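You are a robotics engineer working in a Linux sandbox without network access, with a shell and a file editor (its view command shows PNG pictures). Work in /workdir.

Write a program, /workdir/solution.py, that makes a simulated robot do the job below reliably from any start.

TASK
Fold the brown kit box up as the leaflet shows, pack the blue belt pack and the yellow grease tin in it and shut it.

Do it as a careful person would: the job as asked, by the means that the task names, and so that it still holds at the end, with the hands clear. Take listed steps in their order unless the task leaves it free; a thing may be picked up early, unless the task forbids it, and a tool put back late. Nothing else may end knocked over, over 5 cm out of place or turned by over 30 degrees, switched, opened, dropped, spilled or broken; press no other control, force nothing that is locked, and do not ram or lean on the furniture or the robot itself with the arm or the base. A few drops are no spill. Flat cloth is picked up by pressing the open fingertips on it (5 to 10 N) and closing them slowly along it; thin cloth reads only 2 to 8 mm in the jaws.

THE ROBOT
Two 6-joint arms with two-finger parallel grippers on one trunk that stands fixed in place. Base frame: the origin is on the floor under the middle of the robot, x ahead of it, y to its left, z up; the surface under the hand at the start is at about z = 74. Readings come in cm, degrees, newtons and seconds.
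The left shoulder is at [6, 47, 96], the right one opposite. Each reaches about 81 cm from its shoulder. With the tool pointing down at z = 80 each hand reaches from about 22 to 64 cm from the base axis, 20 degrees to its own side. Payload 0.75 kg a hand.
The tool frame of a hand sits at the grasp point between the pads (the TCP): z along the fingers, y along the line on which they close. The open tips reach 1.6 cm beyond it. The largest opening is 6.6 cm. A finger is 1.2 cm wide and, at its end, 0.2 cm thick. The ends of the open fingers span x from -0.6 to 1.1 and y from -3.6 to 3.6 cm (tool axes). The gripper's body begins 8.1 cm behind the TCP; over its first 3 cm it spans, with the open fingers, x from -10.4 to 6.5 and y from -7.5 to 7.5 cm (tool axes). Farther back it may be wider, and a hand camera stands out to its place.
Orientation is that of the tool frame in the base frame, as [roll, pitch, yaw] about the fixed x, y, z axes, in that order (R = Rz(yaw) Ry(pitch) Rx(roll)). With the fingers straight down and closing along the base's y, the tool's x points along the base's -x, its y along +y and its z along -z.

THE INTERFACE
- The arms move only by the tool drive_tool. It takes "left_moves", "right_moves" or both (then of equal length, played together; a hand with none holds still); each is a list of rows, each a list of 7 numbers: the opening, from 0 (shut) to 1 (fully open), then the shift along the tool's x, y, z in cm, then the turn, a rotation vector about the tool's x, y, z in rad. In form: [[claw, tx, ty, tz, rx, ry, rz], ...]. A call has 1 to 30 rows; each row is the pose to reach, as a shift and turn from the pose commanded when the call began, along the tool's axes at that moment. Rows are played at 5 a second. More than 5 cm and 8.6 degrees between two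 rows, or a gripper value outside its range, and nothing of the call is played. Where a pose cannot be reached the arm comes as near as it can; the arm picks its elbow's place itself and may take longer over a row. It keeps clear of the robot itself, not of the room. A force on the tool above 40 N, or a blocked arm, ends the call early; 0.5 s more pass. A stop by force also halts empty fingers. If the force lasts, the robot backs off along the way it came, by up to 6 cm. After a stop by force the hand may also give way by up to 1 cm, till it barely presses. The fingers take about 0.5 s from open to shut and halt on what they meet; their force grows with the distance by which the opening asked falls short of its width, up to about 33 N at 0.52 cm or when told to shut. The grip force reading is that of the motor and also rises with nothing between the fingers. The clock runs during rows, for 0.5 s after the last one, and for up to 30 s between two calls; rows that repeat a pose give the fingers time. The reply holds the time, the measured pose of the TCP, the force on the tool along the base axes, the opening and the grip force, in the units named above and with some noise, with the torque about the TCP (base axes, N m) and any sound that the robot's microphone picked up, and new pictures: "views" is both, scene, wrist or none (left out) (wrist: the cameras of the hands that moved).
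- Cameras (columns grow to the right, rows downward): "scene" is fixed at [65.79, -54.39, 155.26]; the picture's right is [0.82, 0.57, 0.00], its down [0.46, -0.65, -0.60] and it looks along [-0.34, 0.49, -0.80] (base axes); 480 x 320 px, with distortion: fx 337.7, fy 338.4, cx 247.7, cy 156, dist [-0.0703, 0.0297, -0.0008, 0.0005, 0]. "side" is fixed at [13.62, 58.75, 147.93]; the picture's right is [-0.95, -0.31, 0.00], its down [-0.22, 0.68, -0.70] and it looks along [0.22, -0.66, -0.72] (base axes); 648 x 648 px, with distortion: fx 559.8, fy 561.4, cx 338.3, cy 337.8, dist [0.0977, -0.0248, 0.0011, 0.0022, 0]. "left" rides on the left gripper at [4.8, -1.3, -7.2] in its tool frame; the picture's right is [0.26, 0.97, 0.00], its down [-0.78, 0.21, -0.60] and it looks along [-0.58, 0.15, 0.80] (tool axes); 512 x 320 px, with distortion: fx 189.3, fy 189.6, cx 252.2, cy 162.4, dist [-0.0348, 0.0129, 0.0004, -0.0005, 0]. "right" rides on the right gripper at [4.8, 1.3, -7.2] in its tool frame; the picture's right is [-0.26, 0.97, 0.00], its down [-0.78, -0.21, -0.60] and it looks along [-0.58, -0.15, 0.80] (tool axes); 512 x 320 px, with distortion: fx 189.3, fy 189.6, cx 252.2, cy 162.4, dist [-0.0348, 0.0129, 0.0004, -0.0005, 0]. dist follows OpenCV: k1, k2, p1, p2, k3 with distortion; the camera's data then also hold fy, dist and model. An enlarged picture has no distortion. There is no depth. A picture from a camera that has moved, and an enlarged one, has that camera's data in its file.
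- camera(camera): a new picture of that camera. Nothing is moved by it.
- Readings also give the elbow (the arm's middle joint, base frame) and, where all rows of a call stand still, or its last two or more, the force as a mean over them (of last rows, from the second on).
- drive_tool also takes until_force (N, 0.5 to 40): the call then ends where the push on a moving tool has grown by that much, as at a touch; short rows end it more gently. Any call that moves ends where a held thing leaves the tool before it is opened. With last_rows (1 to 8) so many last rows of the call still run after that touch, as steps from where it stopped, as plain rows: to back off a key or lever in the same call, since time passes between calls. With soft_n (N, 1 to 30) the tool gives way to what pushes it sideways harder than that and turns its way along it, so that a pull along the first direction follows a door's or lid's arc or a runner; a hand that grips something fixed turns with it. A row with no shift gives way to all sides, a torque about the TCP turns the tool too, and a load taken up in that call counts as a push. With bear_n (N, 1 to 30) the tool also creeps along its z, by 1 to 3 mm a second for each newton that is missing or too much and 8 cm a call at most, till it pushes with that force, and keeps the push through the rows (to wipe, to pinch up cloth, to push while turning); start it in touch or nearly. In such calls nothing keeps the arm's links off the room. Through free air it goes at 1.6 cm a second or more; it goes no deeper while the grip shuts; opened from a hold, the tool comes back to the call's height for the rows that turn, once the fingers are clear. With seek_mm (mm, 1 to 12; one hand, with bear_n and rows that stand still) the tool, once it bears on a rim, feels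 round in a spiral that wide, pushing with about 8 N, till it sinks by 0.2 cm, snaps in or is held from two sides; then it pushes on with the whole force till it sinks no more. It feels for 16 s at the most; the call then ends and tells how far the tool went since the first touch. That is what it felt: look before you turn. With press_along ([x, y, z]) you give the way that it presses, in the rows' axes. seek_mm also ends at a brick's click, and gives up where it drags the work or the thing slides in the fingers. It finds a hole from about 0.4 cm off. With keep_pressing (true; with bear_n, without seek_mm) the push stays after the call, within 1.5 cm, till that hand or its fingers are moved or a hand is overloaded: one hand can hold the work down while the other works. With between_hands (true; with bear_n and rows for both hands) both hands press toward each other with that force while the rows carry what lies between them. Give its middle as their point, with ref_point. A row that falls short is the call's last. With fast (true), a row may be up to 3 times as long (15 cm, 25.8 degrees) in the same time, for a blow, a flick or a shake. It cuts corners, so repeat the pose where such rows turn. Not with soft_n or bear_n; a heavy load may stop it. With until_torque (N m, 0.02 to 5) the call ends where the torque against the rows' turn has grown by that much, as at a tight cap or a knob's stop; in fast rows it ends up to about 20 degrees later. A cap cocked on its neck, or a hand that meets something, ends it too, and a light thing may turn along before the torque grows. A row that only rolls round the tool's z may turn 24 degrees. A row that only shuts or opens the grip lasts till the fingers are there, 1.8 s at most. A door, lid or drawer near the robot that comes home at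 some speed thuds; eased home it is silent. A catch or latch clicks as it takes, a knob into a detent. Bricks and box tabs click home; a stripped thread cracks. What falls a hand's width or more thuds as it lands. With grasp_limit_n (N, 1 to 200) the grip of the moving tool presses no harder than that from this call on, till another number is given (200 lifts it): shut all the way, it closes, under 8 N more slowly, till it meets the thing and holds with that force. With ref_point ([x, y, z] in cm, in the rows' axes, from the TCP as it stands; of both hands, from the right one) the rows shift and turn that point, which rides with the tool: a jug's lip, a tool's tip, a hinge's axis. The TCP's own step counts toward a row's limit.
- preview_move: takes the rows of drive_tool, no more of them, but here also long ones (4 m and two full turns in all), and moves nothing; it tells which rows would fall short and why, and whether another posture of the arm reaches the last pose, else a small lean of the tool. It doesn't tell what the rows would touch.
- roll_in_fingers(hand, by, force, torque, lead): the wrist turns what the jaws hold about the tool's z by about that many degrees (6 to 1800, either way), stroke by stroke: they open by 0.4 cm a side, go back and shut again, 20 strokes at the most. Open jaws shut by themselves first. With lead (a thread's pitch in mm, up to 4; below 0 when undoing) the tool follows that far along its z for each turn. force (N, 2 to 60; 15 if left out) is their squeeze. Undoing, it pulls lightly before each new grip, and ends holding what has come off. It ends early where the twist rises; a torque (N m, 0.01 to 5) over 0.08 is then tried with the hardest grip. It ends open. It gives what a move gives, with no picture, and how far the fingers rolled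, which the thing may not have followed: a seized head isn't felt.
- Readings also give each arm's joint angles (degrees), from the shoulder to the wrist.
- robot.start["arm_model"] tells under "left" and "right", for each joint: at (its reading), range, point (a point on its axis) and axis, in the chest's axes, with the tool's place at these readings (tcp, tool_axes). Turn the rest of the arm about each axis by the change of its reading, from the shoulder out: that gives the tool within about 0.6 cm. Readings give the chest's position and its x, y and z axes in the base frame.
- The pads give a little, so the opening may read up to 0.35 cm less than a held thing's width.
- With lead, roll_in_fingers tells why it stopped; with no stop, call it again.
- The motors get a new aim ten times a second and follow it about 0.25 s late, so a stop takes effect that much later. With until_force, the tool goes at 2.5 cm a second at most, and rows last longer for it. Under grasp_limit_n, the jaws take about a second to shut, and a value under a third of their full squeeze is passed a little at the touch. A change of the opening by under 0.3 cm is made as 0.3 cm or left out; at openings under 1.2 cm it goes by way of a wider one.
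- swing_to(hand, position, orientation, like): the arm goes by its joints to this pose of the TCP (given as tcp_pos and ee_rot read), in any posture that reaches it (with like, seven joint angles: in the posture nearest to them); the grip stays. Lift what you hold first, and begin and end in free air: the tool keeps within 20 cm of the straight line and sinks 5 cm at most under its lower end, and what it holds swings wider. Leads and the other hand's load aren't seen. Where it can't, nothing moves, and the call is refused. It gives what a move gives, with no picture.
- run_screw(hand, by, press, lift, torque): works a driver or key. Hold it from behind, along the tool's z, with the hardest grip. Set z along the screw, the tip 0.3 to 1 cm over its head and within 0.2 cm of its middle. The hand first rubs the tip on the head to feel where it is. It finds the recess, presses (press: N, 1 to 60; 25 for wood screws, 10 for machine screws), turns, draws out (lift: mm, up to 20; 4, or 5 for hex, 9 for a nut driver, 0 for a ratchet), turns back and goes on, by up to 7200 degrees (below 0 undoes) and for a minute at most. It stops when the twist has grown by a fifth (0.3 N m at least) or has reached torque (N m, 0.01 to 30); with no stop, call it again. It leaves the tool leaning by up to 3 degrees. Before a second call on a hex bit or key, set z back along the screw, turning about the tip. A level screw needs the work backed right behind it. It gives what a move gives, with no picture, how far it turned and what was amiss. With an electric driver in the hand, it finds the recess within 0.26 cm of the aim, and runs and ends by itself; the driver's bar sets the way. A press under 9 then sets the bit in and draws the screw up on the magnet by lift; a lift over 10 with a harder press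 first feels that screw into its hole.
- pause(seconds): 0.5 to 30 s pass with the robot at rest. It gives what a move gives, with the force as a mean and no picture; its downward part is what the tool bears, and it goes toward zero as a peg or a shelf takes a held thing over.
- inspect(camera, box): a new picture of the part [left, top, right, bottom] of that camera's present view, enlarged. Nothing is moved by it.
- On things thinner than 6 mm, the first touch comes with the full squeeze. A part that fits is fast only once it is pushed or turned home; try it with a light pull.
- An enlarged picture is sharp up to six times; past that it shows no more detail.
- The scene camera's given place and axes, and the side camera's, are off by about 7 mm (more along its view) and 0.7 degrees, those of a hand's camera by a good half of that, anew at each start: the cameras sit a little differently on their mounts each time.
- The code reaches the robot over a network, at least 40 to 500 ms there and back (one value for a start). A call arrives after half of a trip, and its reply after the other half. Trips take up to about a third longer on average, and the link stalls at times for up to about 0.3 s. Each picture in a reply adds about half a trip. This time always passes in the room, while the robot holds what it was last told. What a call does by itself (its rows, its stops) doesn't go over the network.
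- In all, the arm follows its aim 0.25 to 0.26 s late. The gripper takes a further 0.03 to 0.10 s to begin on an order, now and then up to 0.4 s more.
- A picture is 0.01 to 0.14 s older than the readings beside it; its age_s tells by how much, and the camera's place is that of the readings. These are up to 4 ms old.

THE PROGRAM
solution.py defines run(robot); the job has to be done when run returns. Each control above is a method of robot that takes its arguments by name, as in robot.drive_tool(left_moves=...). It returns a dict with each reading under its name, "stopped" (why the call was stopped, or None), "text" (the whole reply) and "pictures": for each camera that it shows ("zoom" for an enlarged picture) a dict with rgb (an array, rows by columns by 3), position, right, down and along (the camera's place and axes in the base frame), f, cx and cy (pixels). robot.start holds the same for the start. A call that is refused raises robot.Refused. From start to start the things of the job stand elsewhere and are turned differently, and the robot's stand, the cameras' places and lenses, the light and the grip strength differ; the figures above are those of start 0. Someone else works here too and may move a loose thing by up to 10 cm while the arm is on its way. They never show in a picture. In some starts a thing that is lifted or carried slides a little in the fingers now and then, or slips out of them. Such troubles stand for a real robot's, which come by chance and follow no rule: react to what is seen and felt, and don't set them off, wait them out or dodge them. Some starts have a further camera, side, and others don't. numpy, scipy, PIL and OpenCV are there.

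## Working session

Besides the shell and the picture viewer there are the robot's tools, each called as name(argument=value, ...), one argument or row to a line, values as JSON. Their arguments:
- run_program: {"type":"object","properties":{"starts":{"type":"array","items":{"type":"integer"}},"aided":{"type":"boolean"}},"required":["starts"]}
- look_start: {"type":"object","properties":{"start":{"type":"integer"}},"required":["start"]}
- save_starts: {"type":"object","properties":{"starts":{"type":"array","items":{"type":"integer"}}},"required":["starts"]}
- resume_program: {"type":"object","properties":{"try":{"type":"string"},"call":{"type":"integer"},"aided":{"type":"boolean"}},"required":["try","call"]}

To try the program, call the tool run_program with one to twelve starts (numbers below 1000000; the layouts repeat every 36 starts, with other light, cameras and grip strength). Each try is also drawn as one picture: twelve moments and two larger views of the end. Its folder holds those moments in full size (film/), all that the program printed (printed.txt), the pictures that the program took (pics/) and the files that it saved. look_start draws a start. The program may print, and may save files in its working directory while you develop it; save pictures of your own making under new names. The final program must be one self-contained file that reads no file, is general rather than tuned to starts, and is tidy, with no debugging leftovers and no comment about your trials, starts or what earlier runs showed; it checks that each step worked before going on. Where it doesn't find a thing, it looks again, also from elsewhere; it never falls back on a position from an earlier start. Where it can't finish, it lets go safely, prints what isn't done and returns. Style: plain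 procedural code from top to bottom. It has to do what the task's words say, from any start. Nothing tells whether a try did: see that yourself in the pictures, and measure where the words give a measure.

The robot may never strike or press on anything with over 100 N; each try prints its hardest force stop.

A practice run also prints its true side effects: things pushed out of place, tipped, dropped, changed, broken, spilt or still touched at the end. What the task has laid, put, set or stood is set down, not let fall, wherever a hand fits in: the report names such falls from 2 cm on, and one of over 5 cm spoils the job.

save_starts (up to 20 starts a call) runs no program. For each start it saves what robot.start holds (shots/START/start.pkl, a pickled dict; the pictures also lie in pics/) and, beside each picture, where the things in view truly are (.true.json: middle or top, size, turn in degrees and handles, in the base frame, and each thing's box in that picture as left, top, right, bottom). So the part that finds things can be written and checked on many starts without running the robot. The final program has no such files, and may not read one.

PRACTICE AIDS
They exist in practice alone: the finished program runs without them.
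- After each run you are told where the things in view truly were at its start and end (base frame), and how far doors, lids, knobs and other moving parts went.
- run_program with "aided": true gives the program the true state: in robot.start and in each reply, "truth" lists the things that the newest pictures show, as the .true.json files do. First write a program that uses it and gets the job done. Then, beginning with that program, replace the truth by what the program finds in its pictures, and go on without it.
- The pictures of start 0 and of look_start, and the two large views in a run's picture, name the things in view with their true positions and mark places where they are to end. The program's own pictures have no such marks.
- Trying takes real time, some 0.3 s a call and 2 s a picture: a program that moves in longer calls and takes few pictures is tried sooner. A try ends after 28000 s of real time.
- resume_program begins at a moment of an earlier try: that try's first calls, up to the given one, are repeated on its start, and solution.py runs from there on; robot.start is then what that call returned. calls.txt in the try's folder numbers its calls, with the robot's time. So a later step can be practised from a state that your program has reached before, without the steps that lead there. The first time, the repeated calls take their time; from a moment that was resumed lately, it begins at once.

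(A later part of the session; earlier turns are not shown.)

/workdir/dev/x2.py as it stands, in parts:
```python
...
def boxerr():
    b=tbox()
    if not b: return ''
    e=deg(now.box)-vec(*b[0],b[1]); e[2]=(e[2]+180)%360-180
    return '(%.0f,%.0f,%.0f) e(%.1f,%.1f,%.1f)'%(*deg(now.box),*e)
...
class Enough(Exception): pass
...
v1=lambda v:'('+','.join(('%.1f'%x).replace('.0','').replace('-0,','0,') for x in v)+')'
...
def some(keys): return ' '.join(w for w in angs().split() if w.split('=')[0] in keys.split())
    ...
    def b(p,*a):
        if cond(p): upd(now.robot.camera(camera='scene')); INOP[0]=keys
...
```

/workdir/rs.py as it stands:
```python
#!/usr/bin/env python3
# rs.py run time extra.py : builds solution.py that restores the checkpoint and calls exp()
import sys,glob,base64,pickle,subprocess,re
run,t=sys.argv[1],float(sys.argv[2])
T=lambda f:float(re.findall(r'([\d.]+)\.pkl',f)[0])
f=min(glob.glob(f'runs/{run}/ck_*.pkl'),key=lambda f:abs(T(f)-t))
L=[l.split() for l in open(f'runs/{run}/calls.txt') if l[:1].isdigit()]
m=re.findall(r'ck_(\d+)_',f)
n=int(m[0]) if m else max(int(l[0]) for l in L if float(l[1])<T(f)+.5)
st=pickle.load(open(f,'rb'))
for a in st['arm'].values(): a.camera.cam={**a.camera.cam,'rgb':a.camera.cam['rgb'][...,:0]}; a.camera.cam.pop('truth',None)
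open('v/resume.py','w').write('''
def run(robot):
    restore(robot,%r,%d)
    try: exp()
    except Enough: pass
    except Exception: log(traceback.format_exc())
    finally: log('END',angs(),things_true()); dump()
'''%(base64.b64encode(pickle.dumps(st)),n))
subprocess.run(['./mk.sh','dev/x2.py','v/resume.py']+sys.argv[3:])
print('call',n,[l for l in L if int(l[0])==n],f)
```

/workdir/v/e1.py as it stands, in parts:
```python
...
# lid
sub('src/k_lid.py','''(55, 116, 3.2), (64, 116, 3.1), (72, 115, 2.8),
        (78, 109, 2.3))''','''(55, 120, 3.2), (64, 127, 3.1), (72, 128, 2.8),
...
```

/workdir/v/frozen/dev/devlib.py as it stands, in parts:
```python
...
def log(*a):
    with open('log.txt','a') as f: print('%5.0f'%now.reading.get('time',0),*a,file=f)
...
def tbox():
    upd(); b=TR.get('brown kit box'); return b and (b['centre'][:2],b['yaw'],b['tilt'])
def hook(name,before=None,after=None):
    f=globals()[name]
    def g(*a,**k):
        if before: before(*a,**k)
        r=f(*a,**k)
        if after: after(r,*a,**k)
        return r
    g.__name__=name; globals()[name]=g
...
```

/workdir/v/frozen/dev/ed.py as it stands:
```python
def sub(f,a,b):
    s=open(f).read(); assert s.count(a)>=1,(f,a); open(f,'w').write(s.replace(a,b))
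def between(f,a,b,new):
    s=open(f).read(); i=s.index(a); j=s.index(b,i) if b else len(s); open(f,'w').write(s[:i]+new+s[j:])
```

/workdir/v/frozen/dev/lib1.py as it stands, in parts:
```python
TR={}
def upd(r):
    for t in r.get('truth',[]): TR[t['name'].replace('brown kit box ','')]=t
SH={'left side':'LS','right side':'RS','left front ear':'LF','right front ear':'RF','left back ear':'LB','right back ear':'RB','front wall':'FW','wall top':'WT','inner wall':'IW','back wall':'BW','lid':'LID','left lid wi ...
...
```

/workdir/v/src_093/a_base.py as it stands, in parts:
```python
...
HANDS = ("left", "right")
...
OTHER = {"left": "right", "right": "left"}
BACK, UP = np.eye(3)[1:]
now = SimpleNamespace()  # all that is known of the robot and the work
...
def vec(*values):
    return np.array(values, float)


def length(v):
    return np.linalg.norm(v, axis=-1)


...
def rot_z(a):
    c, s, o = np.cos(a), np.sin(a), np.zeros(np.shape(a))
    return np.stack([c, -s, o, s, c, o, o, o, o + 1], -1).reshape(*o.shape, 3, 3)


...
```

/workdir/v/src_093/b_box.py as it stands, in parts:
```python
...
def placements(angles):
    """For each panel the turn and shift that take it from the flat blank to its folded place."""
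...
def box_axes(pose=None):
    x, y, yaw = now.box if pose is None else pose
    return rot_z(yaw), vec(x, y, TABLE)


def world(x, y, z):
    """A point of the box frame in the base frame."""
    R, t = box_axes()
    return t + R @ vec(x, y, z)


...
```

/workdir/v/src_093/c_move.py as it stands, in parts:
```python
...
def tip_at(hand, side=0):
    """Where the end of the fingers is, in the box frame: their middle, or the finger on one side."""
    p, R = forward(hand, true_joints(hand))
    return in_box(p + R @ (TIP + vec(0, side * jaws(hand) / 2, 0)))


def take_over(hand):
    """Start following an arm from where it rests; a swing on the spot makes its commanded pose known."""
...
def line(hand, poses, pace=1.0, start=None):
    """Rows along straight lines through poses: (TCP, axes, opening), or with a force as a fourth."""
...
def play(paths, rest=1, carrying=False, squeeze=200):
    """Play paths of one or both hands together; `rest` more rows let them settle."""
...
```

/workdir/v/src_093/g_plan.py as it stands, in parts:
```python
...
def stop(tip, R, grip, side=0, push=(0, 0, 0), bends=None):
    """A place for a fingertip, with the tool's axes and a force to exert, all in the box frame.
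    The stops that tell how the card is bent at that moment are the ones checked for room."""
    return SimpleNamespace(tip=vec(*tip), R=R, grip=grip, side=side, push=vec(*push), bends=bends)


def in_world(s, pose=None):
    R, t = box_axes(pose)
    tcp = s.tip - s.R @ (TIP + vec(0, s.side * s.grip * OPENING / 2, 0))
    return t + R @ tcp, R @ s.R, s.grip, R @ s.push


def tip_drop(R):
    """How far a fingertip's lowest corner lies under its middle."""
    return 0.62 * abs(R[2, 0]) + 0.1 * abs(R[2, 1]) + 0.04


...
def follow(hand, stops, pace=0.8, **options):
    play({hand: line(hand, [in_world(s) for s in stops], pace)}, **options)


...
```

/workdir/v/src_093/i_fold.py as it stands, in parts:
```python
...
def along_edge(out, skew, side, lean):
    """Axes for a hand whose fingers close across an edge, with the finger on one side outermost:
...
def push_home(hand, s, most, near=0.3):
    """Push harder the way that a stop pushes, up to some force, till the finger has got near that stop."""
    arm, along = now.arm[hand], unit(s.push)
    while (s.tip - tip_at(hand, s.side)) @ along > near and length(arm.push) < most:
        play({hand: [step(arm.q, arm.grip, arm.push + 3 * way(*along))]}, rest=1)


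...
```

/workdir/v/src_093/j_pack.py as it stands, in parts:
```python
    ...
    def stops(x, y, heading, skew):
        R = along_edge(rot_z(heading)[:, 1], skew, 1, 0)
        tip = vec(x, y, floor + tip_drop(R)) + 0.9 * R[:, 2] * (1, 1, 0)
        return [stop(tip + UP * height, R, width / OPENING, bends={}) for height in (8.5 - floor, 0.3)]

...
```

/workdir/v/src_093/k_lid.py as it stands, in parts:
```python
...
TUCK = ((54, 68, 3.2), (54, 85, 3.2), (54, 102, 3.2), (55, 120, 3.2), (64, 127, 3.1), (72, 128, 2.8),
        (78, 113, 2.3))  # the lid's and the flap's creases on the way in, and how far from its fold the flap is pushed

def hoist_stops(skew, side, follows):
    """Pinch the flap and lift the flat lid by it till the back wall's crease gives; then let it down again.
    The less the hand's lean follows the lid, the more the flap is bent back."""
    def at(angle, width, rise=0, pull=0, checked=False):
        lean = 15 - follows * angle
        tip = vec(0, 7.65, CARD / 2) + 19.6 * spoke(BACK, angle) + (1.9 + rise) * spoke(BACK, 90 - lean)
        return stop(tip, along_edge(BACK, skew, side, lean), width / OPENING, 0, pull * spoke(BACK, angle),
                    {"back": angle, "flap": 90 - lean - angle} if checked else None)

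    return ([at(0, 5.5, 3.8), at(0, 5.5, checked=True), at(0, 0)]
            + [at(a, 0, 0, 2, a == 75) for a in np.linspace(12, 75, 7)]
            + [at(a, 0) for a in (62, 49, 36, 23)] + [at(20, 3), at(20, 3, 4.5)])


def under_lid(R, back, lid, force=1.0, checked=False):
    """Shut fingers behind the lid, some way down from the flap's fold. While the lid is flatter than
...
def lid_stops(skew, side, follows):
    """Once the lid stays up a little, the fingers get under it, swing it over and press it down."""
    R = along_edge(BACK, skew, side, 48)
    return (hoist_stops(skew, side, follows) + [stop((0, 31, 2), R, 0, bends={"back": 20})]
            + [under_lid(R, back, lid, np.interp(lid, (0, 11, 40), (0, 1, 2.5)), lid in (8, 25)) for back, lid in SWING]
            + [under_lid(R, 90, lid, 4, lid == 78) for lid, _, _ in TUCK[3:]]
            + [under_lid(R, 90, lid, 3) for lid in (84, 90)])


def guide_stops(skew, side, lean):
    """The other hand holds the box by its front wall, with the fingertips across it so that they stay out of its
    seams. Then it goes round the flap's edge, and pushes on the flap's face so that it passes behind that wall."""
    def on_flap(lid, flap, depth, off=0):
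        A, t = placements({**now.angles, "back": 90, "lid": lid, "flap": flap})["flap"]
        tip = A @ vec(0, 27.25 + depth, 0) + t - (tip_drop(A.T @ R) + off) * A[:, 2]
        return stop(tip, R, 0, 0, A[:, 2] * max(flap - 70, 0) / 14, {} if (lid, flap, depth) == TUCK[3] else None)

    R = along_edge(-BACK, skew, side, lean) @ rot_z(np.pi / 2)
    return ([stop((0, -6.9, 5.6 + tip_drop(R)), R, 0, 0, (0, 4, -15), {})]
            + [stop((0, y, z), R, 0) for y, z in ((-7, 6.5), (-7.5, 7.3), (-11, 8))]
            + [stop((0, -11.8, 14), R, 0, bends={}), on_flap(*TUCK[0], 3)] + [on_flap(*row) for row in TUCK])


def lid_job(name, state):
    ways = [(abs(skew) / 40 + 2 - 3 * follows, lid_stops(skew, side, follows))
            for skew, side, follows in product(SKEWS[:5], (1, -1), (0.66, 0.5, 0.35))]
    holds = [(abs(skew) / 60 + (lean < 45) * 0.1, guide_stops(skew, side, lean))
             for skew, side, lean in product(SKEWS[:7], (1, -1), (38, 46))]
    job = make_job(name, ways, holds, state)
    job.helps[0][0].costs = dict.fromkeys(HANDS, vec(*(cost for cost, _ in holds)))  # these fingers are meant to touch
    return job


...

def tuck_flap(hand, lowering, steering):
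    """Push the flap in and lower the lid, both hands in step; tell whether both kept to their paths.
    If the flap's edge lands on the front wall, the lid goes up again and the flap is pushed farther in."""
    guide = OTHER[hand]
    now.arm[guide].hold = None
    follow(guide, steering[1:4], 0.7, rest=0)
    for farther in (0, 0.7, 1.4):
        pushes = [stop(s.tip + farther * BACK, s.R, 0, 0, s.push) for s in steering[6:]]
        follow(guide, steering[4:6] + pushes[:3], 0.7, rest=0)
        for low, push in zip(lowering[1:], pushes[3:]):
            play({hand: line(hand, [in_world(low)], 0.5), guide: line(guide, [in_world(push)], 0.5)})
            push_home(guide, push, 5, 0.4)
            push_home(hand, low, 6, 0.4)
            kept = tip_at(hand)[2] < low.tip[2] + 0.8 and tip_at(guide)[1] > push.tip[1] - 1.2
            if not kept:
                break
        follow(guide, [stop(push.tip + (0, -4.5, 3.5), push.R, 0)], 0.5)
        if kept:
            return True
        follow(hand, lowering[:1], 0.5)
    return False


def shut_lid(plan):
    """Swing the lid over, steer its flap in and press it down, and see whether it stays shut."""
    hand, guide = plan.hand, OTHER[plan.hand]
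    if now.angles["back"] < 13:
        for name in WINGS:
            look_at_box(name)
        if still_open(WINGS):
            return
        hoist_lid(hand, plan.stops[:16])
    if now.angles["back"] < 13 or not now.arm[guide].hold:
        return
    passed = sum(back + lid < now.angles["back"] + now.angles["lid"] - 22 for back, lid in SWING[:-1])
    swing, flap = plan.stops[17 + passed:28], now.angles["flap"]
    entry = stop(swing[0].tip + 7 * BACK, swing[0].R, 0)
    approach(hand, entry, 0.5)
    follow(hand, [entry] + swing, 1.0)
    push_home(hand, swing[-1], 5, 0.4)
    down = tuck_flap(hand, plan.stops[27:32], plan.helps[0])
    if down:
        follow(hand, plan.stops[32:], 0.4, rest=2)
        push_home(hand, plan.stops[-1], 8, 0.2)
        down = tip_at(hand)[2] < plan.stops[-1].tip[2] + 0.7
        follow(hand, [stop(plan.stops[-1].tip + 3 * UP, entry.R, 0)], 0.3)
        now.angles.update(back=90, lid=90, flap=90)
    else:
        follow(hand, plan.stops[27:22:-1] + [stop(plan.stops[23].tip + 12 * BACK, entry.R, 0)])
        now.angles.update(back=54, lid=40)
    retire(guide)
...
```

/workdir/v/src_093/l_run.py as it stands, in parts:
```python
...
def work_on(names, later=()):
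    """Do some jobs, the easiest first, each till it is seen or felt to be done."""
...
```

```bash
cd /workdir; cat src/f_look.py
```

```text
# ---------------------------------------------------------------- choosing where to look from

def attitudes(tilts, spins):
    """The tool's axes for fingers that lean from straight down by some angles, every way round."""
    return np.array([turn(np.radians(tilt) * rot_z(heading)[0]) @ DOWN @ rot_z(spin) for tilt in tilts
                     for heading in np.linspace(0, 2 * np.pi, 1 + tilt // 3, endpoint=False)
                     for spin in np.linspace(0, 2 * np.pi, spins, endpoint=False)])


VIEWING = attitudes((0, 14, 28), 10)


def vantages(hand, eyes):
    """For each of some places, the postures in free air that put a hand's camera there."""
    card = raised(card_points())
    for eye in eyes:
        q = inverse(hand, eye - VIEWING @ now.arm[hand].camera.at, VIEWING)
        q = q[np.isfinite(joint_cost(q))]
        q = q[free_gap(hand, q, 1, card) > 3] if len(q) else q
        if len(q):
            yield eye, q


def shown(hand, eye, q, points):
    """Which points a hand's camera would show from each of some postures."""
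    other = now.arm[OTHER[hand]]
    pixels = project(now.arm[hand].camera.cam, (points - eye) @ camera_pose(hand, q)[1])
    clear = cv2.erode(past_fingers(hand, OPENING), np.ones((15, 15)))
    return sample(clear, pixels, 0) * in_sight(eye, points, balls(OTHER[hand], other.q, other.grip))


def telling_spots(eye, name, angle):
    """The spots on the table that would look different from an eye if a crease had another angle."""
    differing = silhouette(eye, now.angles, 0.7) != silhouette(eye, {**now.angles, name: angle}, 0.7)
    return np.argwhere(differing.T[..., None]) * 0.7 - (REACH, REACH, 0)


def box_views(hand, name=None):
    """Postures for a look at the box, and how well each would tell its pose and the angle of one crease."""
    R, t = box_axes()
    qs, merits = [np.zeros((0, 6))], [np.zeros(0)]
    for eye, q in vantages(hand, grid(range(-12, 13, 6), range(-14, 29, 7), (25, 33)) @ R.T + t):
        _, _, points, out = outline(in_box(eye), now.angles)
        seen = shown(hand, eye, q, points @ R.T + t)
        pulls = np.c_[out, (points[:, 0] * out[:, 1] - points[:, 1] * out[:, 0]) / 12]
        pulls *= (np.where(points[:, 2] < 1, 25, 12) / length(points - in_box(eye)))[:, None]
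        merit = np.log(np.linalg.eigvalsh(np.einsum("vp,pi,pj->vij", seen, pulls, pulls))[:, 0] + 0.1)
        if name:
            angle = now.angles[name]
            areas = [shown(hand, eye, q, telling_spots(in_box(eye), name, other) @ R.T + t).sum(1) / 2
                     for other in ((angle - 15, 0) if angle > 15 else (angle + 20, angle + 60))]
            merit += 1.5 * np.log(0.5 + np.min(areas, 0).clip(0, 15))
        qs.append(q)
        merits.append(merit - 0.5 * joint_cost(q))
    return np.vstack(qs), np.concatenate(merits)


def thing_views(hand, thing):
    """Postures for a look at a loose thing, the better the closer, and the less the arm has to change."""
    centre = vec(*thing.pose[:2], TABLE + 1)
    ring = centre + grid((-1, 0, 1), (-1, 0, 1), (0,)) * (thing.size / 2 + 1) @ rot_z(thing.pose[2]).T
    qs, merits = [np.zeros((0, 6))], [np.zeros(0)]
    for eye, q in vantages(hand, centre + grid(range(-12, 13, 4), range(-12, 13, 4), (17, 22, 28))):
        awkward = length(eye - centre) / 5 + 0.5 * joint_cost(q) + length(q - now.arm[hand].q)
        qs.append(q)
        merits.append(2 * shown(hand, eye, q, ring).sum(1) - awkward)
    return np.vstack(qs), np.concatenate(merits)


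def pictures_from(views, count):
    """Take pictures from the best of some postures of either hand, each time from somewhere else."""
    views = {hand: (q, merits - 0.25 * length(q - now.arm[hand].q)) for hand, (q, merits) in views.items() if len(q)}
    for _ in range(count if views else 0):
        hand = max(views, key=lambda h: views[h][1].max())
        q, merits = views[hand]
        card = raised(card_points())
        best = np.argsort(-merits)[:60]
        best = best[free_gap(hand, q[best], 1, card) > 2]
        if len(best):
            travel(hand, q[best[0]], 1, rest=3)
            yield shoot(hand)
        merits -= 3 * np.exp(-length(q - now.arm[hand].q) / 0.5) + (len(best) == 0)


# ---------------------------------------------------------------- keeping track of the work

def free_hands():
    return [hand for hand in HANDS if not now.arm[hand].hold]


def read_box(shot, name, margin):
    """Update the box's pose and creases from a picture, if it bears them out. A named crease may be far
    from what is expected, and has to be told by some margin."""
    before, better_by = (now.box, now.angles), margin
    for far in (3, 12):
        now.box = search(shot, before[0], far)
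        for _ in range(2 if name else 1):
            if name:
                shape, better_by = guess_shape(shot, name, before[1])
                now.angles = {**now.angles, **shape}
            loose = [crease for crease, angle in now.angles.items() if angle != 0 and crease not in now.locked]
            fit = fit_outline(shot, now.box, (1, 1, 0.15, 0.25, 0.25, 3), loose)
            now.box = pose_of(fit)
        if fit.share > 0.7 and fit.count > 35 and better_by >= margin:
            now.angles = fit.angles
            for thing in now.things:
                seen = spot_thing(shot, thing.name)
                if seen and length(seen.pose[:2] - thing.pose[:2]) > 2:
                    thing.pose = seen.pose
            return True
        now.box, now.angles = before
    return False


def look_at_box(name=None):
    """See where the box is and how it is folded: from more places if need be, and at last all over the table."""
    for count, margin, lost in ((2, 5, False), (3, 4, False), (4, -np.inf, False), (3, -np.inf, True)):
        if lost:
            find_blank(list(look_round(0)))
        views = {hand: box_views(hand, name) for hand in free_hands()}
        if any(read_box(shot, name, margin) for shot in pictures_from(views, count)):
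            return
        for hand in HANDS:
            retire(hand)
    raise Trouble("the box can't be made out")


def look_at_thing(thing, hand):
    """See where a loose thing is: with one hand from close by, or else in a new look round."""
    def find(shots):
        for shot in shots:
            seen = spot_thing(shot, thing.name)
            if seen:
                thing.pose = seen.pose
                return True
        return False

    for _ in range(2):
        expected = thing.pose
        close = pictures_from({hand: thing_views(hand, thing)}, 3)
        if not (find(close) or find(look_round(0)) or find(look_round(1))):
            raise Trouble("the %s can't be found" % thing.name)
        if length(thing.pose[:2] - expected[:2]) < 3:
            return


# ---------------------------------------------------------------- the first look round

def look_round(attempt):
    """Pictures of the whole table from high over it."""
    for hand in HANDS:
        let_go(hand)
        travel(hand, rest_joints(hand, z=107), 1)
    for hand in HANDS[::-1]:
        s, aside = SIGN[hand], (0, 7, -7)[attempt]
        for x, y, tilt, heading, spin in ((26, 28, 0, 0, 0), (35, 27, 18, 0, -25), (30, 14, 32, 0, 0),
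                                          (34, 6, 15, 40, 10), (28, 10, 0, 0, 40)):
            R = turn(np.radians(tilt) * rot_z(np.radians(s * heading - 90))[:, 0]) @ DOWN @ rot_z(np.radians(s * spin))
            travel(hand, inverse(hand, vec(x + abs(aside) / 2, -s * (y + aside), 109), R), 1, rest=3)
            yield shoot(hand)
        travel(hand, rest_joints(hand, z=107), 1)


def fit_blank(shots, pose, far):
    fits = [fit_outline(shot, search(shot, pose, far) if far else pose, (2, 2, 1.5, 3, 3, 3)) for shot in shots]
    return [fit for fit in fits if fit.share > 0.75 and fit.count > 45]


def find_blank(shots):
    """Find the blank anywhere in reach, and which of its ends is the lid."""
    middle, turns = vec(38, 5, 0), np.radians(np.arange(0, 360, 5))
    scores = sum(maximum_filter(score, (3, 5, 5), mode=("wrap", "nearest", "nearest")) + 0.2 * score
                 for score in (matches(shot, middle, turns, 26) for shot in shots))
    first = best_match(scores, middle, turns)
    second = best_match(scores * (np.cos(middle[2] + turns - first[2]) < -0.9)[:, None, None], middle, turns)
    now.box, fits = max(((pose, fit_blank(shots, pose, 6)) for pose in (first, second)),
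                        key=lambda found: sum(fit.count for fit in found[1]))
    return fits


def calibrate(fits):
    """Find the joints' offsets, the cameras' true places and the blank's pose that agree with all pictures."""
    seen = []
    for fit in fits:
        eye, axes = viewpoint(fit.shot)
        lever = np.eye(6)
        lever[:3, 3:] = np.radians(np.cross((eye - fit.origin) @ fit.axes, np.eye(3)).T)
        spread = np.linalg.inv(fit.information) + lever @ np.diag(np.repeat((0.05, 0.15), 3) ** 2) @ lever.T
        seen.append((fit.shot, (fit.origin - eye) @ axes, axes.T @ fit.axes, np.linalg.inv(np.linalg.cholesky(spread))))
    doubt = np.tile(np.r_[np.radians(np.full(6, 2)), 0.25, 0.25, 0.7, np.radians(np.full(3, 0.4))], 2)

    def misses(x):
        R, t = box_axes(now.box + x[24:])
        errors = dict(zip(HANDS, (x[:24] * doubt).reshape(2, 12)))
        rows = [x[:24]]
        for shot, origin, blank, weight in seen:
            eye, axes = camera_pose(shot.hand, shot.q + errors[shot.hand][:6], errors[shot.hand][6:])
            rows.append(weight @ np.r_[(eye + axes @ origin - t) @ R, np.degrees(rotvec_of(R.T @ axes @ blank))])
        return np.concatenate(rows)

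    x = least_squares(misses, least_squares(misses, np.zeros(27)).x, loss="soft_l1", f_scale=2).x
    now.box = now.box + x[24:]
    for hand, error in zip(HANDS, (x[:24] * doubt).reshape(2, 12)):
        arm = now.arm[hand]
        arm.q = arm.q + error[:6] - arm.offset
        arm.offset, arm.camera.error = error[:6], error[6:]


def close_pictures(hand, taken):
    """Pictures of the blank from postures that differ as much as can be."""
    q, merits = box_views(hand)
    q = q[merits > merits.max() - 1.3] if len(q) else q
    chosen = [shot.q for shot in taken if shot.hand == hand] + [now.arm[hand].q]
    for _ in range(6 if len(q) else 0):
        chosen.append(q[cdist(q * (2, 2, 2, 1, 1.5, 0.7), np.array(chosen) * (2, 2, 2, 1, 1.5, 0.7)).min(1).argmax()])
    left, shots = chosen[-6:], []
    while left:
        travel(hand, left.pop(np.argmin(length(np.array(left) - now.arm[hand].q))), 1, rest=3)
        shots.append(shoot(hand))
    retire(hand)
    return shots


def survey():
    """Find the blank, the leaflet, the table's edge and the two things, and calibrate the arms on the blank."""
    for attempt in range(3):
        shots = list(look_round(attempt))
        fits = find_blank(shots)
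        if {fit.shot.hand for fit in fits} != set(HANDS):
            continue
        calibrate(fits)
        now.leaflet = find_leaflet(shots, 2.5)
        for hand in HANDS:
            shots += close_pictures(hand, shots)
        calibrate(fit_blank(shots, now.box, 3))
        fits = fit_blank(shots, now.box, 0)
        if len(fits) < 12 or max(length(fit.origin - box_axes()[1]) for fit in fits) > 1.5:
            continue
        calibrate(fits)
        now.leaflet = None
        sightings = [[seen for seen in (spot_thing(shot, name) for shot in shots) if seen] for name in SIZES]
        if all(sightings):
            now.things = [min(seen, key=lambda thing: thing.slant) for seen in sightings]
            now.leaflet = find_leaflet(shots, 0.6)
            now.table = find_table(shots)
            return
    raise Trouble("the blank and the things to pack can't be made out")
```

```bash
cd /workdir; sed -n 1,235p src/e_see.py
```

```text
# ---------------------------------------------------------------- pictures

def project(cam, points):
    """Pixels of points that are given in the camera's axes."""
    z = np.maximum(points[..., 2], 0.01)
    x, y = points[..., 0] / z, points[..., 1] / z
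    k1, k2, p1, p2, k3 = cam["dist"]
    r2 = np.minimum(x * x + y * y, 3)
    k = 1 + r2 * (k1 + r2 * (k2 + r2 * k3))
    return np.stack([cam["f"] * (x * k + 2 * p1 * x * y + p2 * (r2 + 2 * x * x)) + cam["cx"],
                     cam["fy"] * (y * k + p1 * (r2 + 2 * y * y) + 2 * p2 * x * y) + cam["cy"]], -1)


def sample(image, pixels, order=1):
    return map_coordinates(image, [pixels[..., 1], pixels[..., 0]], order=order)


def given_pose(cam):
    return vec(*cam["position"]), np.column_stack([cam["right"], cam["down"], cam["along"]])


def note_camera(hand, cam):
    """Keep a hand camera's lens and its given place on the tool."""
    p, R = forward(hand, read_joints(hand))
    eye, axes = given_pose(cam)
    now.arm[hand].camera = SimpleNamespace(cam=cam, at=(eye - p) @ R, axes=R.T @ axes, error=np.zeros(6))


def camera_pose(hand, q, error=None):
    camera = now.arm[hand].camera
    error = camera.error if error is None else error
    p, R = forward(hand, q)
    return p + R @ (camera.at + camera.axes @ error[:3]), R @ (camera.axes @ turn(error[3:]))


def past_fingers(hand, width):
    """Which pixels of a hand's camera look past its own fingers."""
    camera = now.arm[hand].camera
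    clear = np.zeros(camera.cam["rgb"].shape[:2], np.uint8)
    clear[2:-2, 2:-2] = 1
    finger = np.vstack([grid((-0.9, 1.4), (-0.3, 0.6), (1.9,)), grid((-2.6, 2.6), (-0.3, 3.5), (-4.5,))])
    for side in (1, -1):
        pixels = project(camera.cam, ((finger + (0, width / 2, 0)) * (1, side, 1) - camera.at) @ camera.axes)
        cv2.fillConvexPoly(clear, cv2.convexHull(pixels.astype(np.int32)), 0)
    return clear


def develop(hand, cam):
    """A hand camera's picture in white balance, with how the arms stood when it was taken."""
    rgb = cv2.GaussianBlur(cam["rgb"].astype(np.float32), (0, 0), 0.7) + 8
    tint = np.log(rgb / rgb[..., 1:2])
    grey = (rgb[..., 1] > 55) & (np.abs(tint[..., 0] - tint[..., 2]) < 0.3)
    if grey.any():
        rgb /= np.exp(np.median(tint[grey], axis=0))
    camera, other = now.arm[hand].camera, now.arm[OTHER[hand]]
    eye, axes = given_pose(cam)
    R = axes @ camera.axes.T
    return SimpleNamespace(hand=hand, cam=cam, q=inverse(hand, eye - R @ camera.at, R), rgb=rgb,
                           warmth=np.log(rgb[..., 0] / rgb[..., 2]), brown=rgb[..., 0] - rgb[..., 2],
                           clear=past_fingers(hand, jaws(hand)) * (rgb.max(-1) > 34),
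                           beside=balls(OTHER[hand], other.q, other.grip))


def shoot(hand):
    return develop(hand, now.robot.camera(camera=hand)["pictures"][hand])


def viewpoint(shot):
    return camera_pose(shot.hand, shot.q + now.arm[shot.hand].offset)


def pixels_of(shot, points):
    eye, axes = viewpoint(shot)
    return project(shot.cam, (points - eye) @ axes)


def in_sight(eye, points, beside):
    """Which points are hidden neither by the other arm, nor by the robot's plate, nor by the leaflet."""
    rays = points - eye
    along = np.maximum(unit(rays) @ (beside - eye).T, 0)
    free = (length(beside - eye) ** 2 - along ** 2 > (RADII + 1) ** 2).all(-1)
    free &= (eye[0] + rays[..., 0] * (PLATE[1] - eye[2]) / rays[..., 2] > PLATE[0]) | (points[..., 2] > PLATE[1])
    return free & np.all([leaflet_gap(eye + k * rays) > 0 for k in (0.7, 0.85, 1)], 0)


def cardness(shot, pixels):
    """From -1 where a picture is grey to 1 where it has the colour of card; 0 where it doesn't tell."""
    return sample(np.clip((shot.warmth - 0.22) / 0.12, -1, 1) * shot.clear, pixels)


# ---------------------------------------------------------------- seeing the box

REACH = 45  # outlines are drawn this far from the box's middle


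def make_rim():
    """Points along the panels' edges: their panel, and their place on both faces, twice a little apart."""
    names, points = [], []
    for name, panel in PANELS.items():
        for a, b in zip(panel.outline, np.roll(panel.outline, -1, 0)):
            for t in np.arange(0.35, length(b - a) - 0.25, 0.5):
                p, ahead = a + unit(b - a) * t, a + unit(b - a) * (t + 0.05)
                if not (p[1] < -18.8 and 3.1 < abs(p[0]) < 7.1):  # the tabs stand out here
                    names.append(list(PANELS).index(name))
                    points.append([(*spot, z) for z in (0, CARD) for spot in (p, ahead)])
    return np.array(names), np.array(points)


RIM_PANEL, RIM = make_rim()


def folded(panels, points, angles):
    turns, shifts = (np.array(column)[panels] for column in zip(*placements(angles).values()))
    return points @ np.swapaxes(turns, 1, 2) + shifts[:, None]


def shadow(eye, points):
    """The places on the table that lie behind points, seen from an eye; all in the box frame."""
    return eye[:2] + (points[..., :2] - eye[:2]) * eye[2] / np.maximum(eye[2] - points[..., 2:], 3)


def silhouette(eye, angles, cell):
    """A map of the table in the box frame, with 1 where the card hides it from an eye."""
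    mask = np.zeros((int(2 * REACH / cell) + 1,) * 2, np.uint8)
    for name, (A, b) in placements(angles).items():
        corners = np.array([(*spot, z) for spot in PANELS[name].outline for z in (0, CARD)]) @ A.T + b
        cv2.fillConvexPoly(mask, cv2.convexHull((16 * (shadow(eye, corners) + REACH) / cell).astype(np.int32)), 1, 8, 4)
    return mask


def outline(eye, angles):
    """The rim points that an eye sees against the table: panel, place when flat, place now, and the way out."""
    placed = folded(RIM_PANEL, RIM, angles)
    spots, mask = shadow(eye, placed), silhouette(eye, angles, 0.1)
    across = unit((spots[:, 1] - spots[:, 0]) @ vec(0, 1, -1, 0).reshape(2, 2) + 1e-9)
    found = []
    for out in (across, -across):
        face = 2 * (np.sum((spots[:, 2] - spots[:, 0]) * out, -1) > 0)
        each = np.arange(len(face))
        covered = [sample(mask, (spots[each, face] + d * out + REACH) / 0.1, 0) for d in (-0.7, -0.2, 0.2, 0.6, 1.1)]
        keep = (np.transpose(covered) == (1, 1, 0, 0, 0)).all(-1)
        found.append([column[keep] for column in (RIM_PANEL, RIM[each, face], placed[each, face], out)])
    return [np.concatenate(column) for column in zip(*found)]


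def ground(shot, pose, cell, reach=REACH):
    """What a picture says of card on the table round a pose, as a map."""
    R, t = box_axes(pose)
    steps = np.arange(int(2 * reach / cell) + 1) * cell - reach
    points = grid(steps, steps, (0,))[:, (1, 0, 2)] @ R.T + t
    told = cardness(shot, pixels_of(shot, points)) * in_sight(viewpoint(shot)[0], points, shot.beside)
    return told.reshape(len(steps), -1).astype(np.float32)


def matches(shot, pose, turns, far):
    """How well the card's silhouette fits a picture for some turns, and shifts in cm up to far, from a pose."""
    told = ground(shot, (*pose[:2], 0), 1, REACH + far)
    scores = []
    for yaw in pose[2] + turns:
        R, t = box_axes((*pose[:2], yaw))
        mask = silhouette((viewpoint(shot)[0] - t) @ R, now.angles, 0.25).astype(np.float32)
        mask = cv2.warpAffine(mask, cv2.getRotationMatrix2D((4 * REACH,) * 2, -np.degrees(yaw), 1), mask.shape)
        mask = cv2.blur(2 * mask - cv2.dilate(mask, np.ones((21, 21))), (4, 4))[::4, ::4]
        scores.append(cv2.matchTemplate(told, np.ascontiguousarray(mask), cv2.TM_CCORR))
    return np.array(scores)


def best_match(scores, pose, turns):
    k, row, column = np.unravel_index(scores.argmax(), scores.shape)
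    far = scores.shape[1] // 2
    return pose + (column - far, row - far, turns[k])


def search(shot, pose, far):
    turns = np.radians(np.arange(-4, 5) * far / 3)
    return best_match(matches(shot, pose, turns, far), pose, turns)


def shapes(name):
    """The angles that a crease may have, together with those of the creases that bend along with it."""
    if name in ("front", "top"):
        return [rolled(*angles) for angles in grid(range(0, 91, 6), range(0, 181, 10))]
    if name in ("back", "lid"):
        return [{"back": back, "lid": lid} for back, lid in grid(range(0, 91, 6), range(0, 91, 6))]
    if name in SIDES:  # creasing a side levers its ears back
        return [{name: angle, **ears_of(name, ears)} for angle, ears in grid(range(0, 101, 4), range(0, -51, -10))]
    return [{name: angle} for angle in np.arange(-52.0 if name in EARS else 0.0, 112, 4)]


def guess_shape(shot, name, expected):
    """The shape in which the silhouette fits a picture best (in doubt, the one that is expected),
    and by how many square cm it fits better than with the first crease at quite another angle."""
    told, eye, options = ground(shot, now.box, 0.3), in_box(viewpoint(shot)[0]), shapes(name)
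    angles, expected = np.array([list(shape.values()) for shape in options]), [expected[key] for key in options[0]]
    scores = 0.3 ** 2 * vec(*(np.sum(told * silhouette(eye, {**now.angles, **shape}, 0.3)) for shape in options))
    best = np.argmax(scores - np.abs(angles - expected) @ (0.04, 0.1, 0.1)[:len(expected)])
    rivals = (np.abs(angles[:, 0] - angles[best, 0]) > 25) & (angles[:, 0] <= max(expected[0], 50))
    return options[best], scores[best] - scores[rivals].max(initial=-np.inf)


def find_edges(shot, pixels, normals, reach):
    """The nearest fall from brown to grey across each of some places in a picture, and whether there is one."""
    steps = np.arange(-reach - 1, reach + 1.01, 0.5)
    lines = pixels[:, None] + normals[:, None] * steps[:, None]
    profile = sample(shot.brown, lines)
    fall = profile[:, :-4] - profile[:, 4:]
    inside, outside = (cardness(shot, lines[:, 2:-2] + d * normals[:, None]) for d in (-2.5, 3))
    best = np.clip((fall * (inside > 0) * (outside < 0)).argmax(1), 1, fall.shape[1] - 2)
    before, peak, after = (fall[np.arange(len(best)), best + k] for k in (-1, 0, 1))
    fine = np.clip((before - after) / (2 * (before - 2 * peak + after) - 1e-6), -1, 1)
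    edges = pixels + normals * (steps[best + 2] + fine / 2)[:, None]
    return edges, (peak > 5) & (cardness(shot, edges - 2.5 * normals) > 0) & (cardness(shot, edges + 3 * normals) < 0)


def fit_outline(shot, pose, doubt, loose=()):
    """Lay the card's outline on the edges in a picture, by a small motion of it and by bending loose creases."""
    R, t = box_axes(pose)
    eye, axes = viewpoint(shot)
    doubt = np.r_[doubt, np.full(len(loose), 4.0)]

    def bent(x):
        return {**now.angles, **{name: now.angles[name] + change for name, change in zip(loose, x[6:])}}

    def pixels(x, points):
        return project(shot.cam, ((points @ turn(np.radians(x[3:6])).T + x[:3]) @ R.T + t - eye) @ axes)

    def misses(x):
        at = pixels(x, folded(panels[good], flat[good, None], bent(x))[:, 0])
        return np.r_[np.sum((at - edges[good]) * normals[good], -1), x / doubt]

    x = np.zeros(len(doubt))
    for reach in (12, 7, 4, 2.5):
        local_eye = ((eye - t) @ R - x[:3]) @ turn(np.radians(x[3:6]))
        panels, flat, points, out = outline(local_eye, bent(x))
```

```bash
cd /workdir; cat dev/devlib.py; cat dev/ed.py
```

```text
import pickle, time, os
np.set_printoptions(precision=2, suppress=True, linewidth=220)
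def log(*a):
    with open('log.txt','a') as f: print('%5.0f'%now.reading.get('time',0),*a,file=f)
TR={}
KEY={'left side':('side',-1),'right side':('side',1),'left front ear':('ear',-1,-1),'right front ear':('ear',1,-1),'left back ear':('ear',-1,1),'right back ear':('ear',1,1),'front wall':'front','wall top':'top','inner wall':'inner','back wall':'back','lid':'lid','left lid wing':('wing',-1),'right lid wing':('wing',1),'lid flap':'flap'}
SH={'left side':'LS','right side':'RS','left front ear':'LF','right front ear':'RF','left back ear':'LB','right back ear':'RB','front wall':'FW','wall top':'WT','inner wall':'IW','back wall':'BW','lid':'LID','left lid wing':'LW','right lid wing':'RW','lid flap':'FL'}
def upd(r=None):
    r=r or now.reading
    for t in r.get('truth') or []: TR[t['name'].replace('brown kit box ','')]=t
def angs():
    upd(); return ' '.join(f"{s}={TR[n]['now']:.0f}" for n,s in SH.items() if n in TR and abs(TR[n]['now'])>0.9)
def mine():
    return ' '.join(f"{s}={now.angles[KEY[n]]:.0f}" for n,s in SH.items() if abs(now.angles[KEY[n]])>0.9)
def deg(p): return vec(p[0],p[1],np.degrees(p[2]))
def tbox():
    upd(); b=TR.get('brown kit box'); return b and (b['centre'][:2],b['yaw'],b['tilt'])
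def hook(name,before=None,after=None):
    f=globals()[name]
    def g(*a,**k):
        if before: before(*a,**k)
        r=f(*a,**k)
        if after: after(r,*a,**k)
        return r
    g.__name__=name; globals()[name]=g
SHOTS=[]
def _develop(r,hand,cam): SHOTS.append((hand,cam,{h:now.arm[h].q.copy() for h in HANDS},{h:now.arm[h].grip for h in HANDS},now.box.copy(),dict(now.angles),{h:(now.arm[h].offset,now.arm[h].camera.error) for h in HANDS})); r.n=len(SHOTS)-1
hook('develop',after=_develop)
def _cal(r,fits): pass
hook('calibrate',after=_cal)
def dump():
    pickle.dump((SHOTS,TR),open('data.pkl','wb'))
def sub(f,a,b):
    s=open(f).read(); assert s.count(a)>=1,(f,a); open(f,'w').write(s.replace(a,b))
def between(f,a,b,new):
    s=open(f).read(); i=s.index(a); j=s.index(b,i) if b else len(s); open(f,'w').write(s[:i]+new+s[j:])
```

```bash
cd /workdir; python3 - <<'P'
exec(open('dev/ed.py').read())
f='src/k_lid.py'
between(f,'TUCK = ','\n\ndef hoist_stops','''TUCK = ((62, 128, 3.9), (66, 127, 3.9), (70, 125, 3.7), (74, 121, 3.1),
        (78, 113, 2.1))  # the lid's and the flap's creases on the way in, and how far from its fold the flap is pushed
''')
sub(f,"[under_lid(R, 90, lid, 4, lid == 78) for lid, _, _ in TUCK[3:]]","[under_lid(R, 90, lid, 3, lid == 78) for lid, _, _ in TUCK]")
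between(f,'def guide_stops','\n\ndef lid_job','''def on_flap(R, lid, flap, depth, off=0, bends=None):
    """Shut fingers that push on the flap's outer face, or stay off it by so much."""
    A, t = placements({**now.angles, "back": 90, "lid": lid, "flap": flap})["flap"]
    tip = A @ vec(0, 27.25 + depth, 0) + t - (tip_drop(A.T @ R) + off) * A[:, 2]
    return stop(tip, R, 0, 0, A[:, 2] * max(flap - 70, 0) / 14, bends)


def guide_stops(skew, side, lean):
    """The other hand holds the box by its front wall, with the fingertips across it so that they stay out of its
    seams. Then it goes round the flap's edge, and pushes on the flap's face so that it passes behind that wall."""
    R = along_edge(-BACK, skew, side, lean) @ rot_z(np.pi / 2)
    return ([stop((0, -6.9, 5.6 + tip_drop(R)), R, 0, 0, (0, 4, -15), {})]
            + [stop((0, y, z), R, 0) for y, z in ((-7, 6.5), (-7.5, 7.3), (-11, 8))]
            + [stop((0, -12, 15), R, 0, bends={}), on_flap(R, *TUCK[0], bends={})])
''')
between(f,'def tuck_flap','\n\ndef shut_lid','''def tuck_flap(hand, lowering, steering):
    """Push the flap in and lower the lid, both hands in step; tell whether both kept to their paths.
    If the flap's edge lands on the front wall, the lid goes up again and the flap is pushed at another place."""
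    guide, R = OTHER[hand], steering[0].R
    now.arm[guide].hold = None
    follow(guide, steering[1:4], 0.7, rest=0)
    for shift in np.roll((0, -0.7, 0.4), 1 - len(now.failed)):
        lid, most, depth = TUCK[0]
        follow(guide, steering[4:5], rest=0)
        follow(hand, lowering[1:2], 0.5)
        follow(guide, [on_flap(R, lid, flap, depth + shift, 1.5 * (flap < 25)) for flap in np.linspace(20, most, 8)[:-1]], rest=0)
        for low, (lid, flap, depth) in zip(lowering[1:], TUCK):
            push = on_flap(R, lid, flap, depth + min(shift, 0.4 * (lid < 70)))
            play({hand: line(hand, [in_world(low)], 0.5), guide: line(guide, [in_world(push)], 0.5)})
            push_home(guide, push, 5, 0.4)
            push_home(hand, low, 6, 0.4)
            kept = tip_at(hand)[2] < low.tip[2] + 0.8 and tip_at(guide)[1] > push.tip[1] - 1.2
            if not kept:
                break
        follow(guide, [stop(push.tip + (0, -5, 3), R, 0)], 0.5)
        if kept:
            return True
        follow(hand, lowering[:1], 0.5)
    return False
''')
sub(f,"plan.stops[27:32]","plan.stops[27:33]")
sub(f,"plan.stops[32:]","plan.stops[33:]")
P
cat > dev/y97.py <<'P'
ERR=vec(0,0,0)
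_on_flap=on_flap
def on_flap(*a,**k):
    s=_on_flap(*a,**k); s.tip=s.tip+ERR; return s
def tr(k): return TR[[n for n,s in SH.items() if s==k][0]]['now']
LASTP=[None]
def report(tag,guide):
    upd(); b=tbox(); ang={**now.angles,'back':tr('BW'),'lid':tr('LID'),'flap':tr('FL')}
    A,t=placements(ang)['flap']; R0,t0=box_axes((*b[0],np.radians(b[1])))
    p=(world(*tip_at(guide))-t0)@R0; loc=A.T@(p-t)-vec(0,27.25,0)
    log('   ',tag,'th %.0f'%(tr('BW')+tr('LID')-90),some('BW FL'),'tip',v1(p[1:]),'d %.1f off %.1f'%(loc[1],-loc[2]),boxerr(),'F %.0f'%length(now.arm[guide].push))
G=[None]
def _pl(r,paths,*a,**k):
    if G[0]: report('+'.join(h[0] for h in paths),G[0])
hook('play',after=_pl)
hook('tuck_flap',before=lambda h,*a:G.__setitem__(0,OTHER[h]),after=lambda r,*a:(G.__setitem__(0,None),log('tuck',r)))
def exp():
    for h in HANDS: take_over(h)
    for h in HANDS: now.arm[h].push=np.zeros(3)
    upd(now.robot.camera(camera='scene'))
    work_on(['lid'])
P
./rs.py 093_start83 1197 dev/y97.py; sed -n 235,339p src/e_see.py | head -30
```

```text
call 469 [['469', '1197.5', 's', 'camera']] runs/093_start83/ck_469_1197.pkl
        panels, flat, points, out = outline(local_eye, bent(x))
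        behind = shadow(local_eye, points)
        at, ahead = (pixels(x, np.c_[behind + d, np.zeros(len(out))]) for d in (0, out[:, ::-1] * (-0.05, 0.05)))
        normals = unit((ahead - at)[:, ::-1] * (1, -1) + 1e-9)
        normals *= np.sign(np.sum(normals * (pixels(x, np.c_[behind + 0.1 * out, np.zeros(len(out))]) - at), -1))[:, None]
        shown = sample(shot.clear, at + 4 * normals, 0) * sample(shot.clear, at - 3 * normals, 0) > 0
        shown &= in_sight(eye, points @ R.T + t, shot.beside)
        edges, good = find_edges(shot, at, normals, reach)
        good &= shown
        fit = least_squares(misses, x, loss="cauchy", f_scale=max(0.5, reach / 4), x_scale=doubt, xtol=1e-3, ftol=1e-4)
        x = fit.x
    close = np.abs(fit.fun[:-len(x)]) < 1.2
    return SimpleNamespace(shot=shot, axes=R @ turn(np.radians(x[3:6])), origin=t + R @ x[:3], angles=bent(x),
                           information=fit.jac.T @ fit.jac, count=close.sum(), share=close.sum() / (shown.sum() + 5),
                           panels=panels[good][close])


def pose_of(fit):
    """Where on the table a fitted outline lies."""
    yaw = np.arctan2(-fit.axes[0, 1], fit.axes[1, 1])
    return vec(*fit.origin[:2], now.box[2] + (yaw - now.box[2] + np.pi) % (2 * np.pi) - np.pi)


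# ---------------------------------------------------------------- seeing the leaflet and the loose things

SIZES = {"belt pack": vec(10, 4.8, 2), "grease tin": vec(4.7, 4.7, 2)}


def find_leaflet(shots, doubt):
    """Find the leaflet by its print: three rows of three brown drawings with white between them."""
```

```bash
cd /workdir; python3 - <<'P'
exec(open('dev/ed.py').read())
sub('dev/y97.py',"    for h in HANDS: take_over(h)\n    for h in HANDS: now.arm[h].push=np.zeros(3)\n","")
P
./rs.py 093_start83 1197 dev/y97.py
```

```text
call 469 [['469', '1197.5', 's', 'camera']] runs/093_start83/ck_469_1197.pkl
```

resume_program(
  try="093_start83",
  call=469,
  aided=true,
)

```text
start 83: the program ran to its end; ended at 2183 s after 389 calls; force stops 0; side effects: none; picture: runs/094_start83/film.png
truly, at the start (base frame, cm): brown kit box middle [28.1, 11.2, 74.1], turned 14.0 degrees; blue belt pack middle [51.6, -0.9, 75.0], turned -88.0 degrees; brown kit box inside top [28.1, 11.4, 74.3], turned 14.0 degrees; yellow grease tin middle [54.1, 21.7, 75.0], turned -114.0 degrees; brown kit box right lid wing middle [33.6, 33.6, 74.1], turned to 0.0 degrees (shut 90.0, open 0.0); leaflet middle [57.1, 42.6, 87.3], turned -44.0 degrees; brown kit box wall top middle [31.3, -1.7, 74.1], turned to -0.0 degrees (shut 90.0, open 0.0); brown kit box front wall middle [30.6, 1.2, 74.1], turned to -0.0 degrees (shut 90.0, open 0.0); brown kit box inner wall middle [32.1, -4.6, 74.1], turned to -0.0 degrees (shut 90.0, open 0.0); brown kit box right back ear middle [37.1, 24.0, 74.1], turned to 0.0 degrees (shut 90.0, open 0.0); brown kit box left front ear middle [19.1, -1.6, 74.1], turned to -0.0 degrees (shut 90.0, open 0.0); brown kit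 box lid middle [23.3, 30.7, 74.1], turned to 0.0 degrees (shut 90.0, open 0.0); brown kit box right front ear middle [42.1, 4.1, 74.1], turned to -0.0 degrees (shut 90.0, open 0.0); brown kit box lid flap middle [21.0, 39.8, 74.1], turned to 0.0 degrees (shut 90.0, open 0.0); brown kit box left side middle [16.7, 8.3, 74.1], turned to -0.0 degrees (shut 90.0, open 0.0); brown kit box back wall middle [25.6, 21.2, 74.1], turned to -0.0 degrees (shut 90.0, open 0.0)
truly, at the end (base frame, cm): brown kit box middle [31.3, 10.3, 74.1], turned -163.0 degrees; blue belt pack middle [34.6, 10.4, 75.3], turned 108.0 degrees; brown kit box inside top [31.4, 10.1, 74.3], turned -163.0 degrees; yellow grease tin middle [27.7, 6.8, 75.3], turned -76.0 degrees; brown kit box lid flap middle [38.8, -14.8, 84.1], turned to 40.1 degrees (shut 90.0, open 0.0); brown kit box right lid wing middle [28.2, -9.9, 80.6], turned to 87.8 degrees (shut 90.0, open 0.0); brown kit box lid middle [36.8, -8.0, 78.6], turned to 17.8 degrees (shut 90.0, open 0.0); brown kit box left lid wing middle [45.0, -4.8, 80.6], turned to 87.0 degrees (shut 90.0, open 0.0); brown kit box back wall middle [34.3, 0.5, 74.7], turned to 11.1 degrees (shut 90.0, open 0.0); brown kit box right back ear middle [27.4, 1.5, 76.8], turned to 91.0 degrees (shut 90.0, open 0.0); brown kit box wall top middle [29.2, 17.3, 79.4], turned to 91.4 degrees (shut 90.0, open 0.0); brown kit box left back ear middle [39.4, 5.1, 76.8], turned to 91.1 degrees (shut 90.0, open 0.0); brown kit box front wall middle [29.1, 17.7, 76.8], turned to 89.5 degrees (shut 90.0, open 0.0); brown kit box inner wall middle [29.3, 17.0, 76.8], turned to 87.8 degrees (shut 90.0, open 0.0); brown kit box right front ear middle [23.2, 15.5, 76.8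], turned to 89.6 degrees (shut 90.0, open 0.0); brown kit box right side middle [22.5, 7.7, 76.8], turned to 89.5 degrees (shut 90.0, open 0.0)
truly, parts that move: brown kit box right lid wing turns from 90 (shut) to 0 (open) degrees: 0 at the start, 0 to 172 on the way, 87.8 at the end; brown kit box wall top turns from 90 (shut) to 0 (open) degrees: -0 at the start, -0.8 to 93.8 on the way, 91.4 at the end; brown kit box front wall turns from 90 (shut) to 0 (open) degrees: -0 at the start, -0.1 to 90.5 on the way, 89.5 at the end; brown kit box inner wall turns from 90 (shut) to 0 (open) degrees: -0 at the start, -0.7 to 126.4 on the way, 87.8 at the end; brown kit box right back ear turns from 90 (shut) to 0 (open) degrees: 0 at the start, -76.5 to 172 on the way, 91 at the end; brown kit box left front ear turns from 90 (shut) to 0 (open) degrees: -0 at the start, -78.9 to 172 on the way, 89.6 at the end; brown kit box lid turns from 90 (shut) to 0 (open) degrees: 0 at the start, -0.2 to 88.2 on the way, 17.8 at the end; brown kit box right front ear turns from 90 (shut) to 0 (open) degrees: -0 at the start, -76.6 to 172 on the way, 89.6 at the end
```

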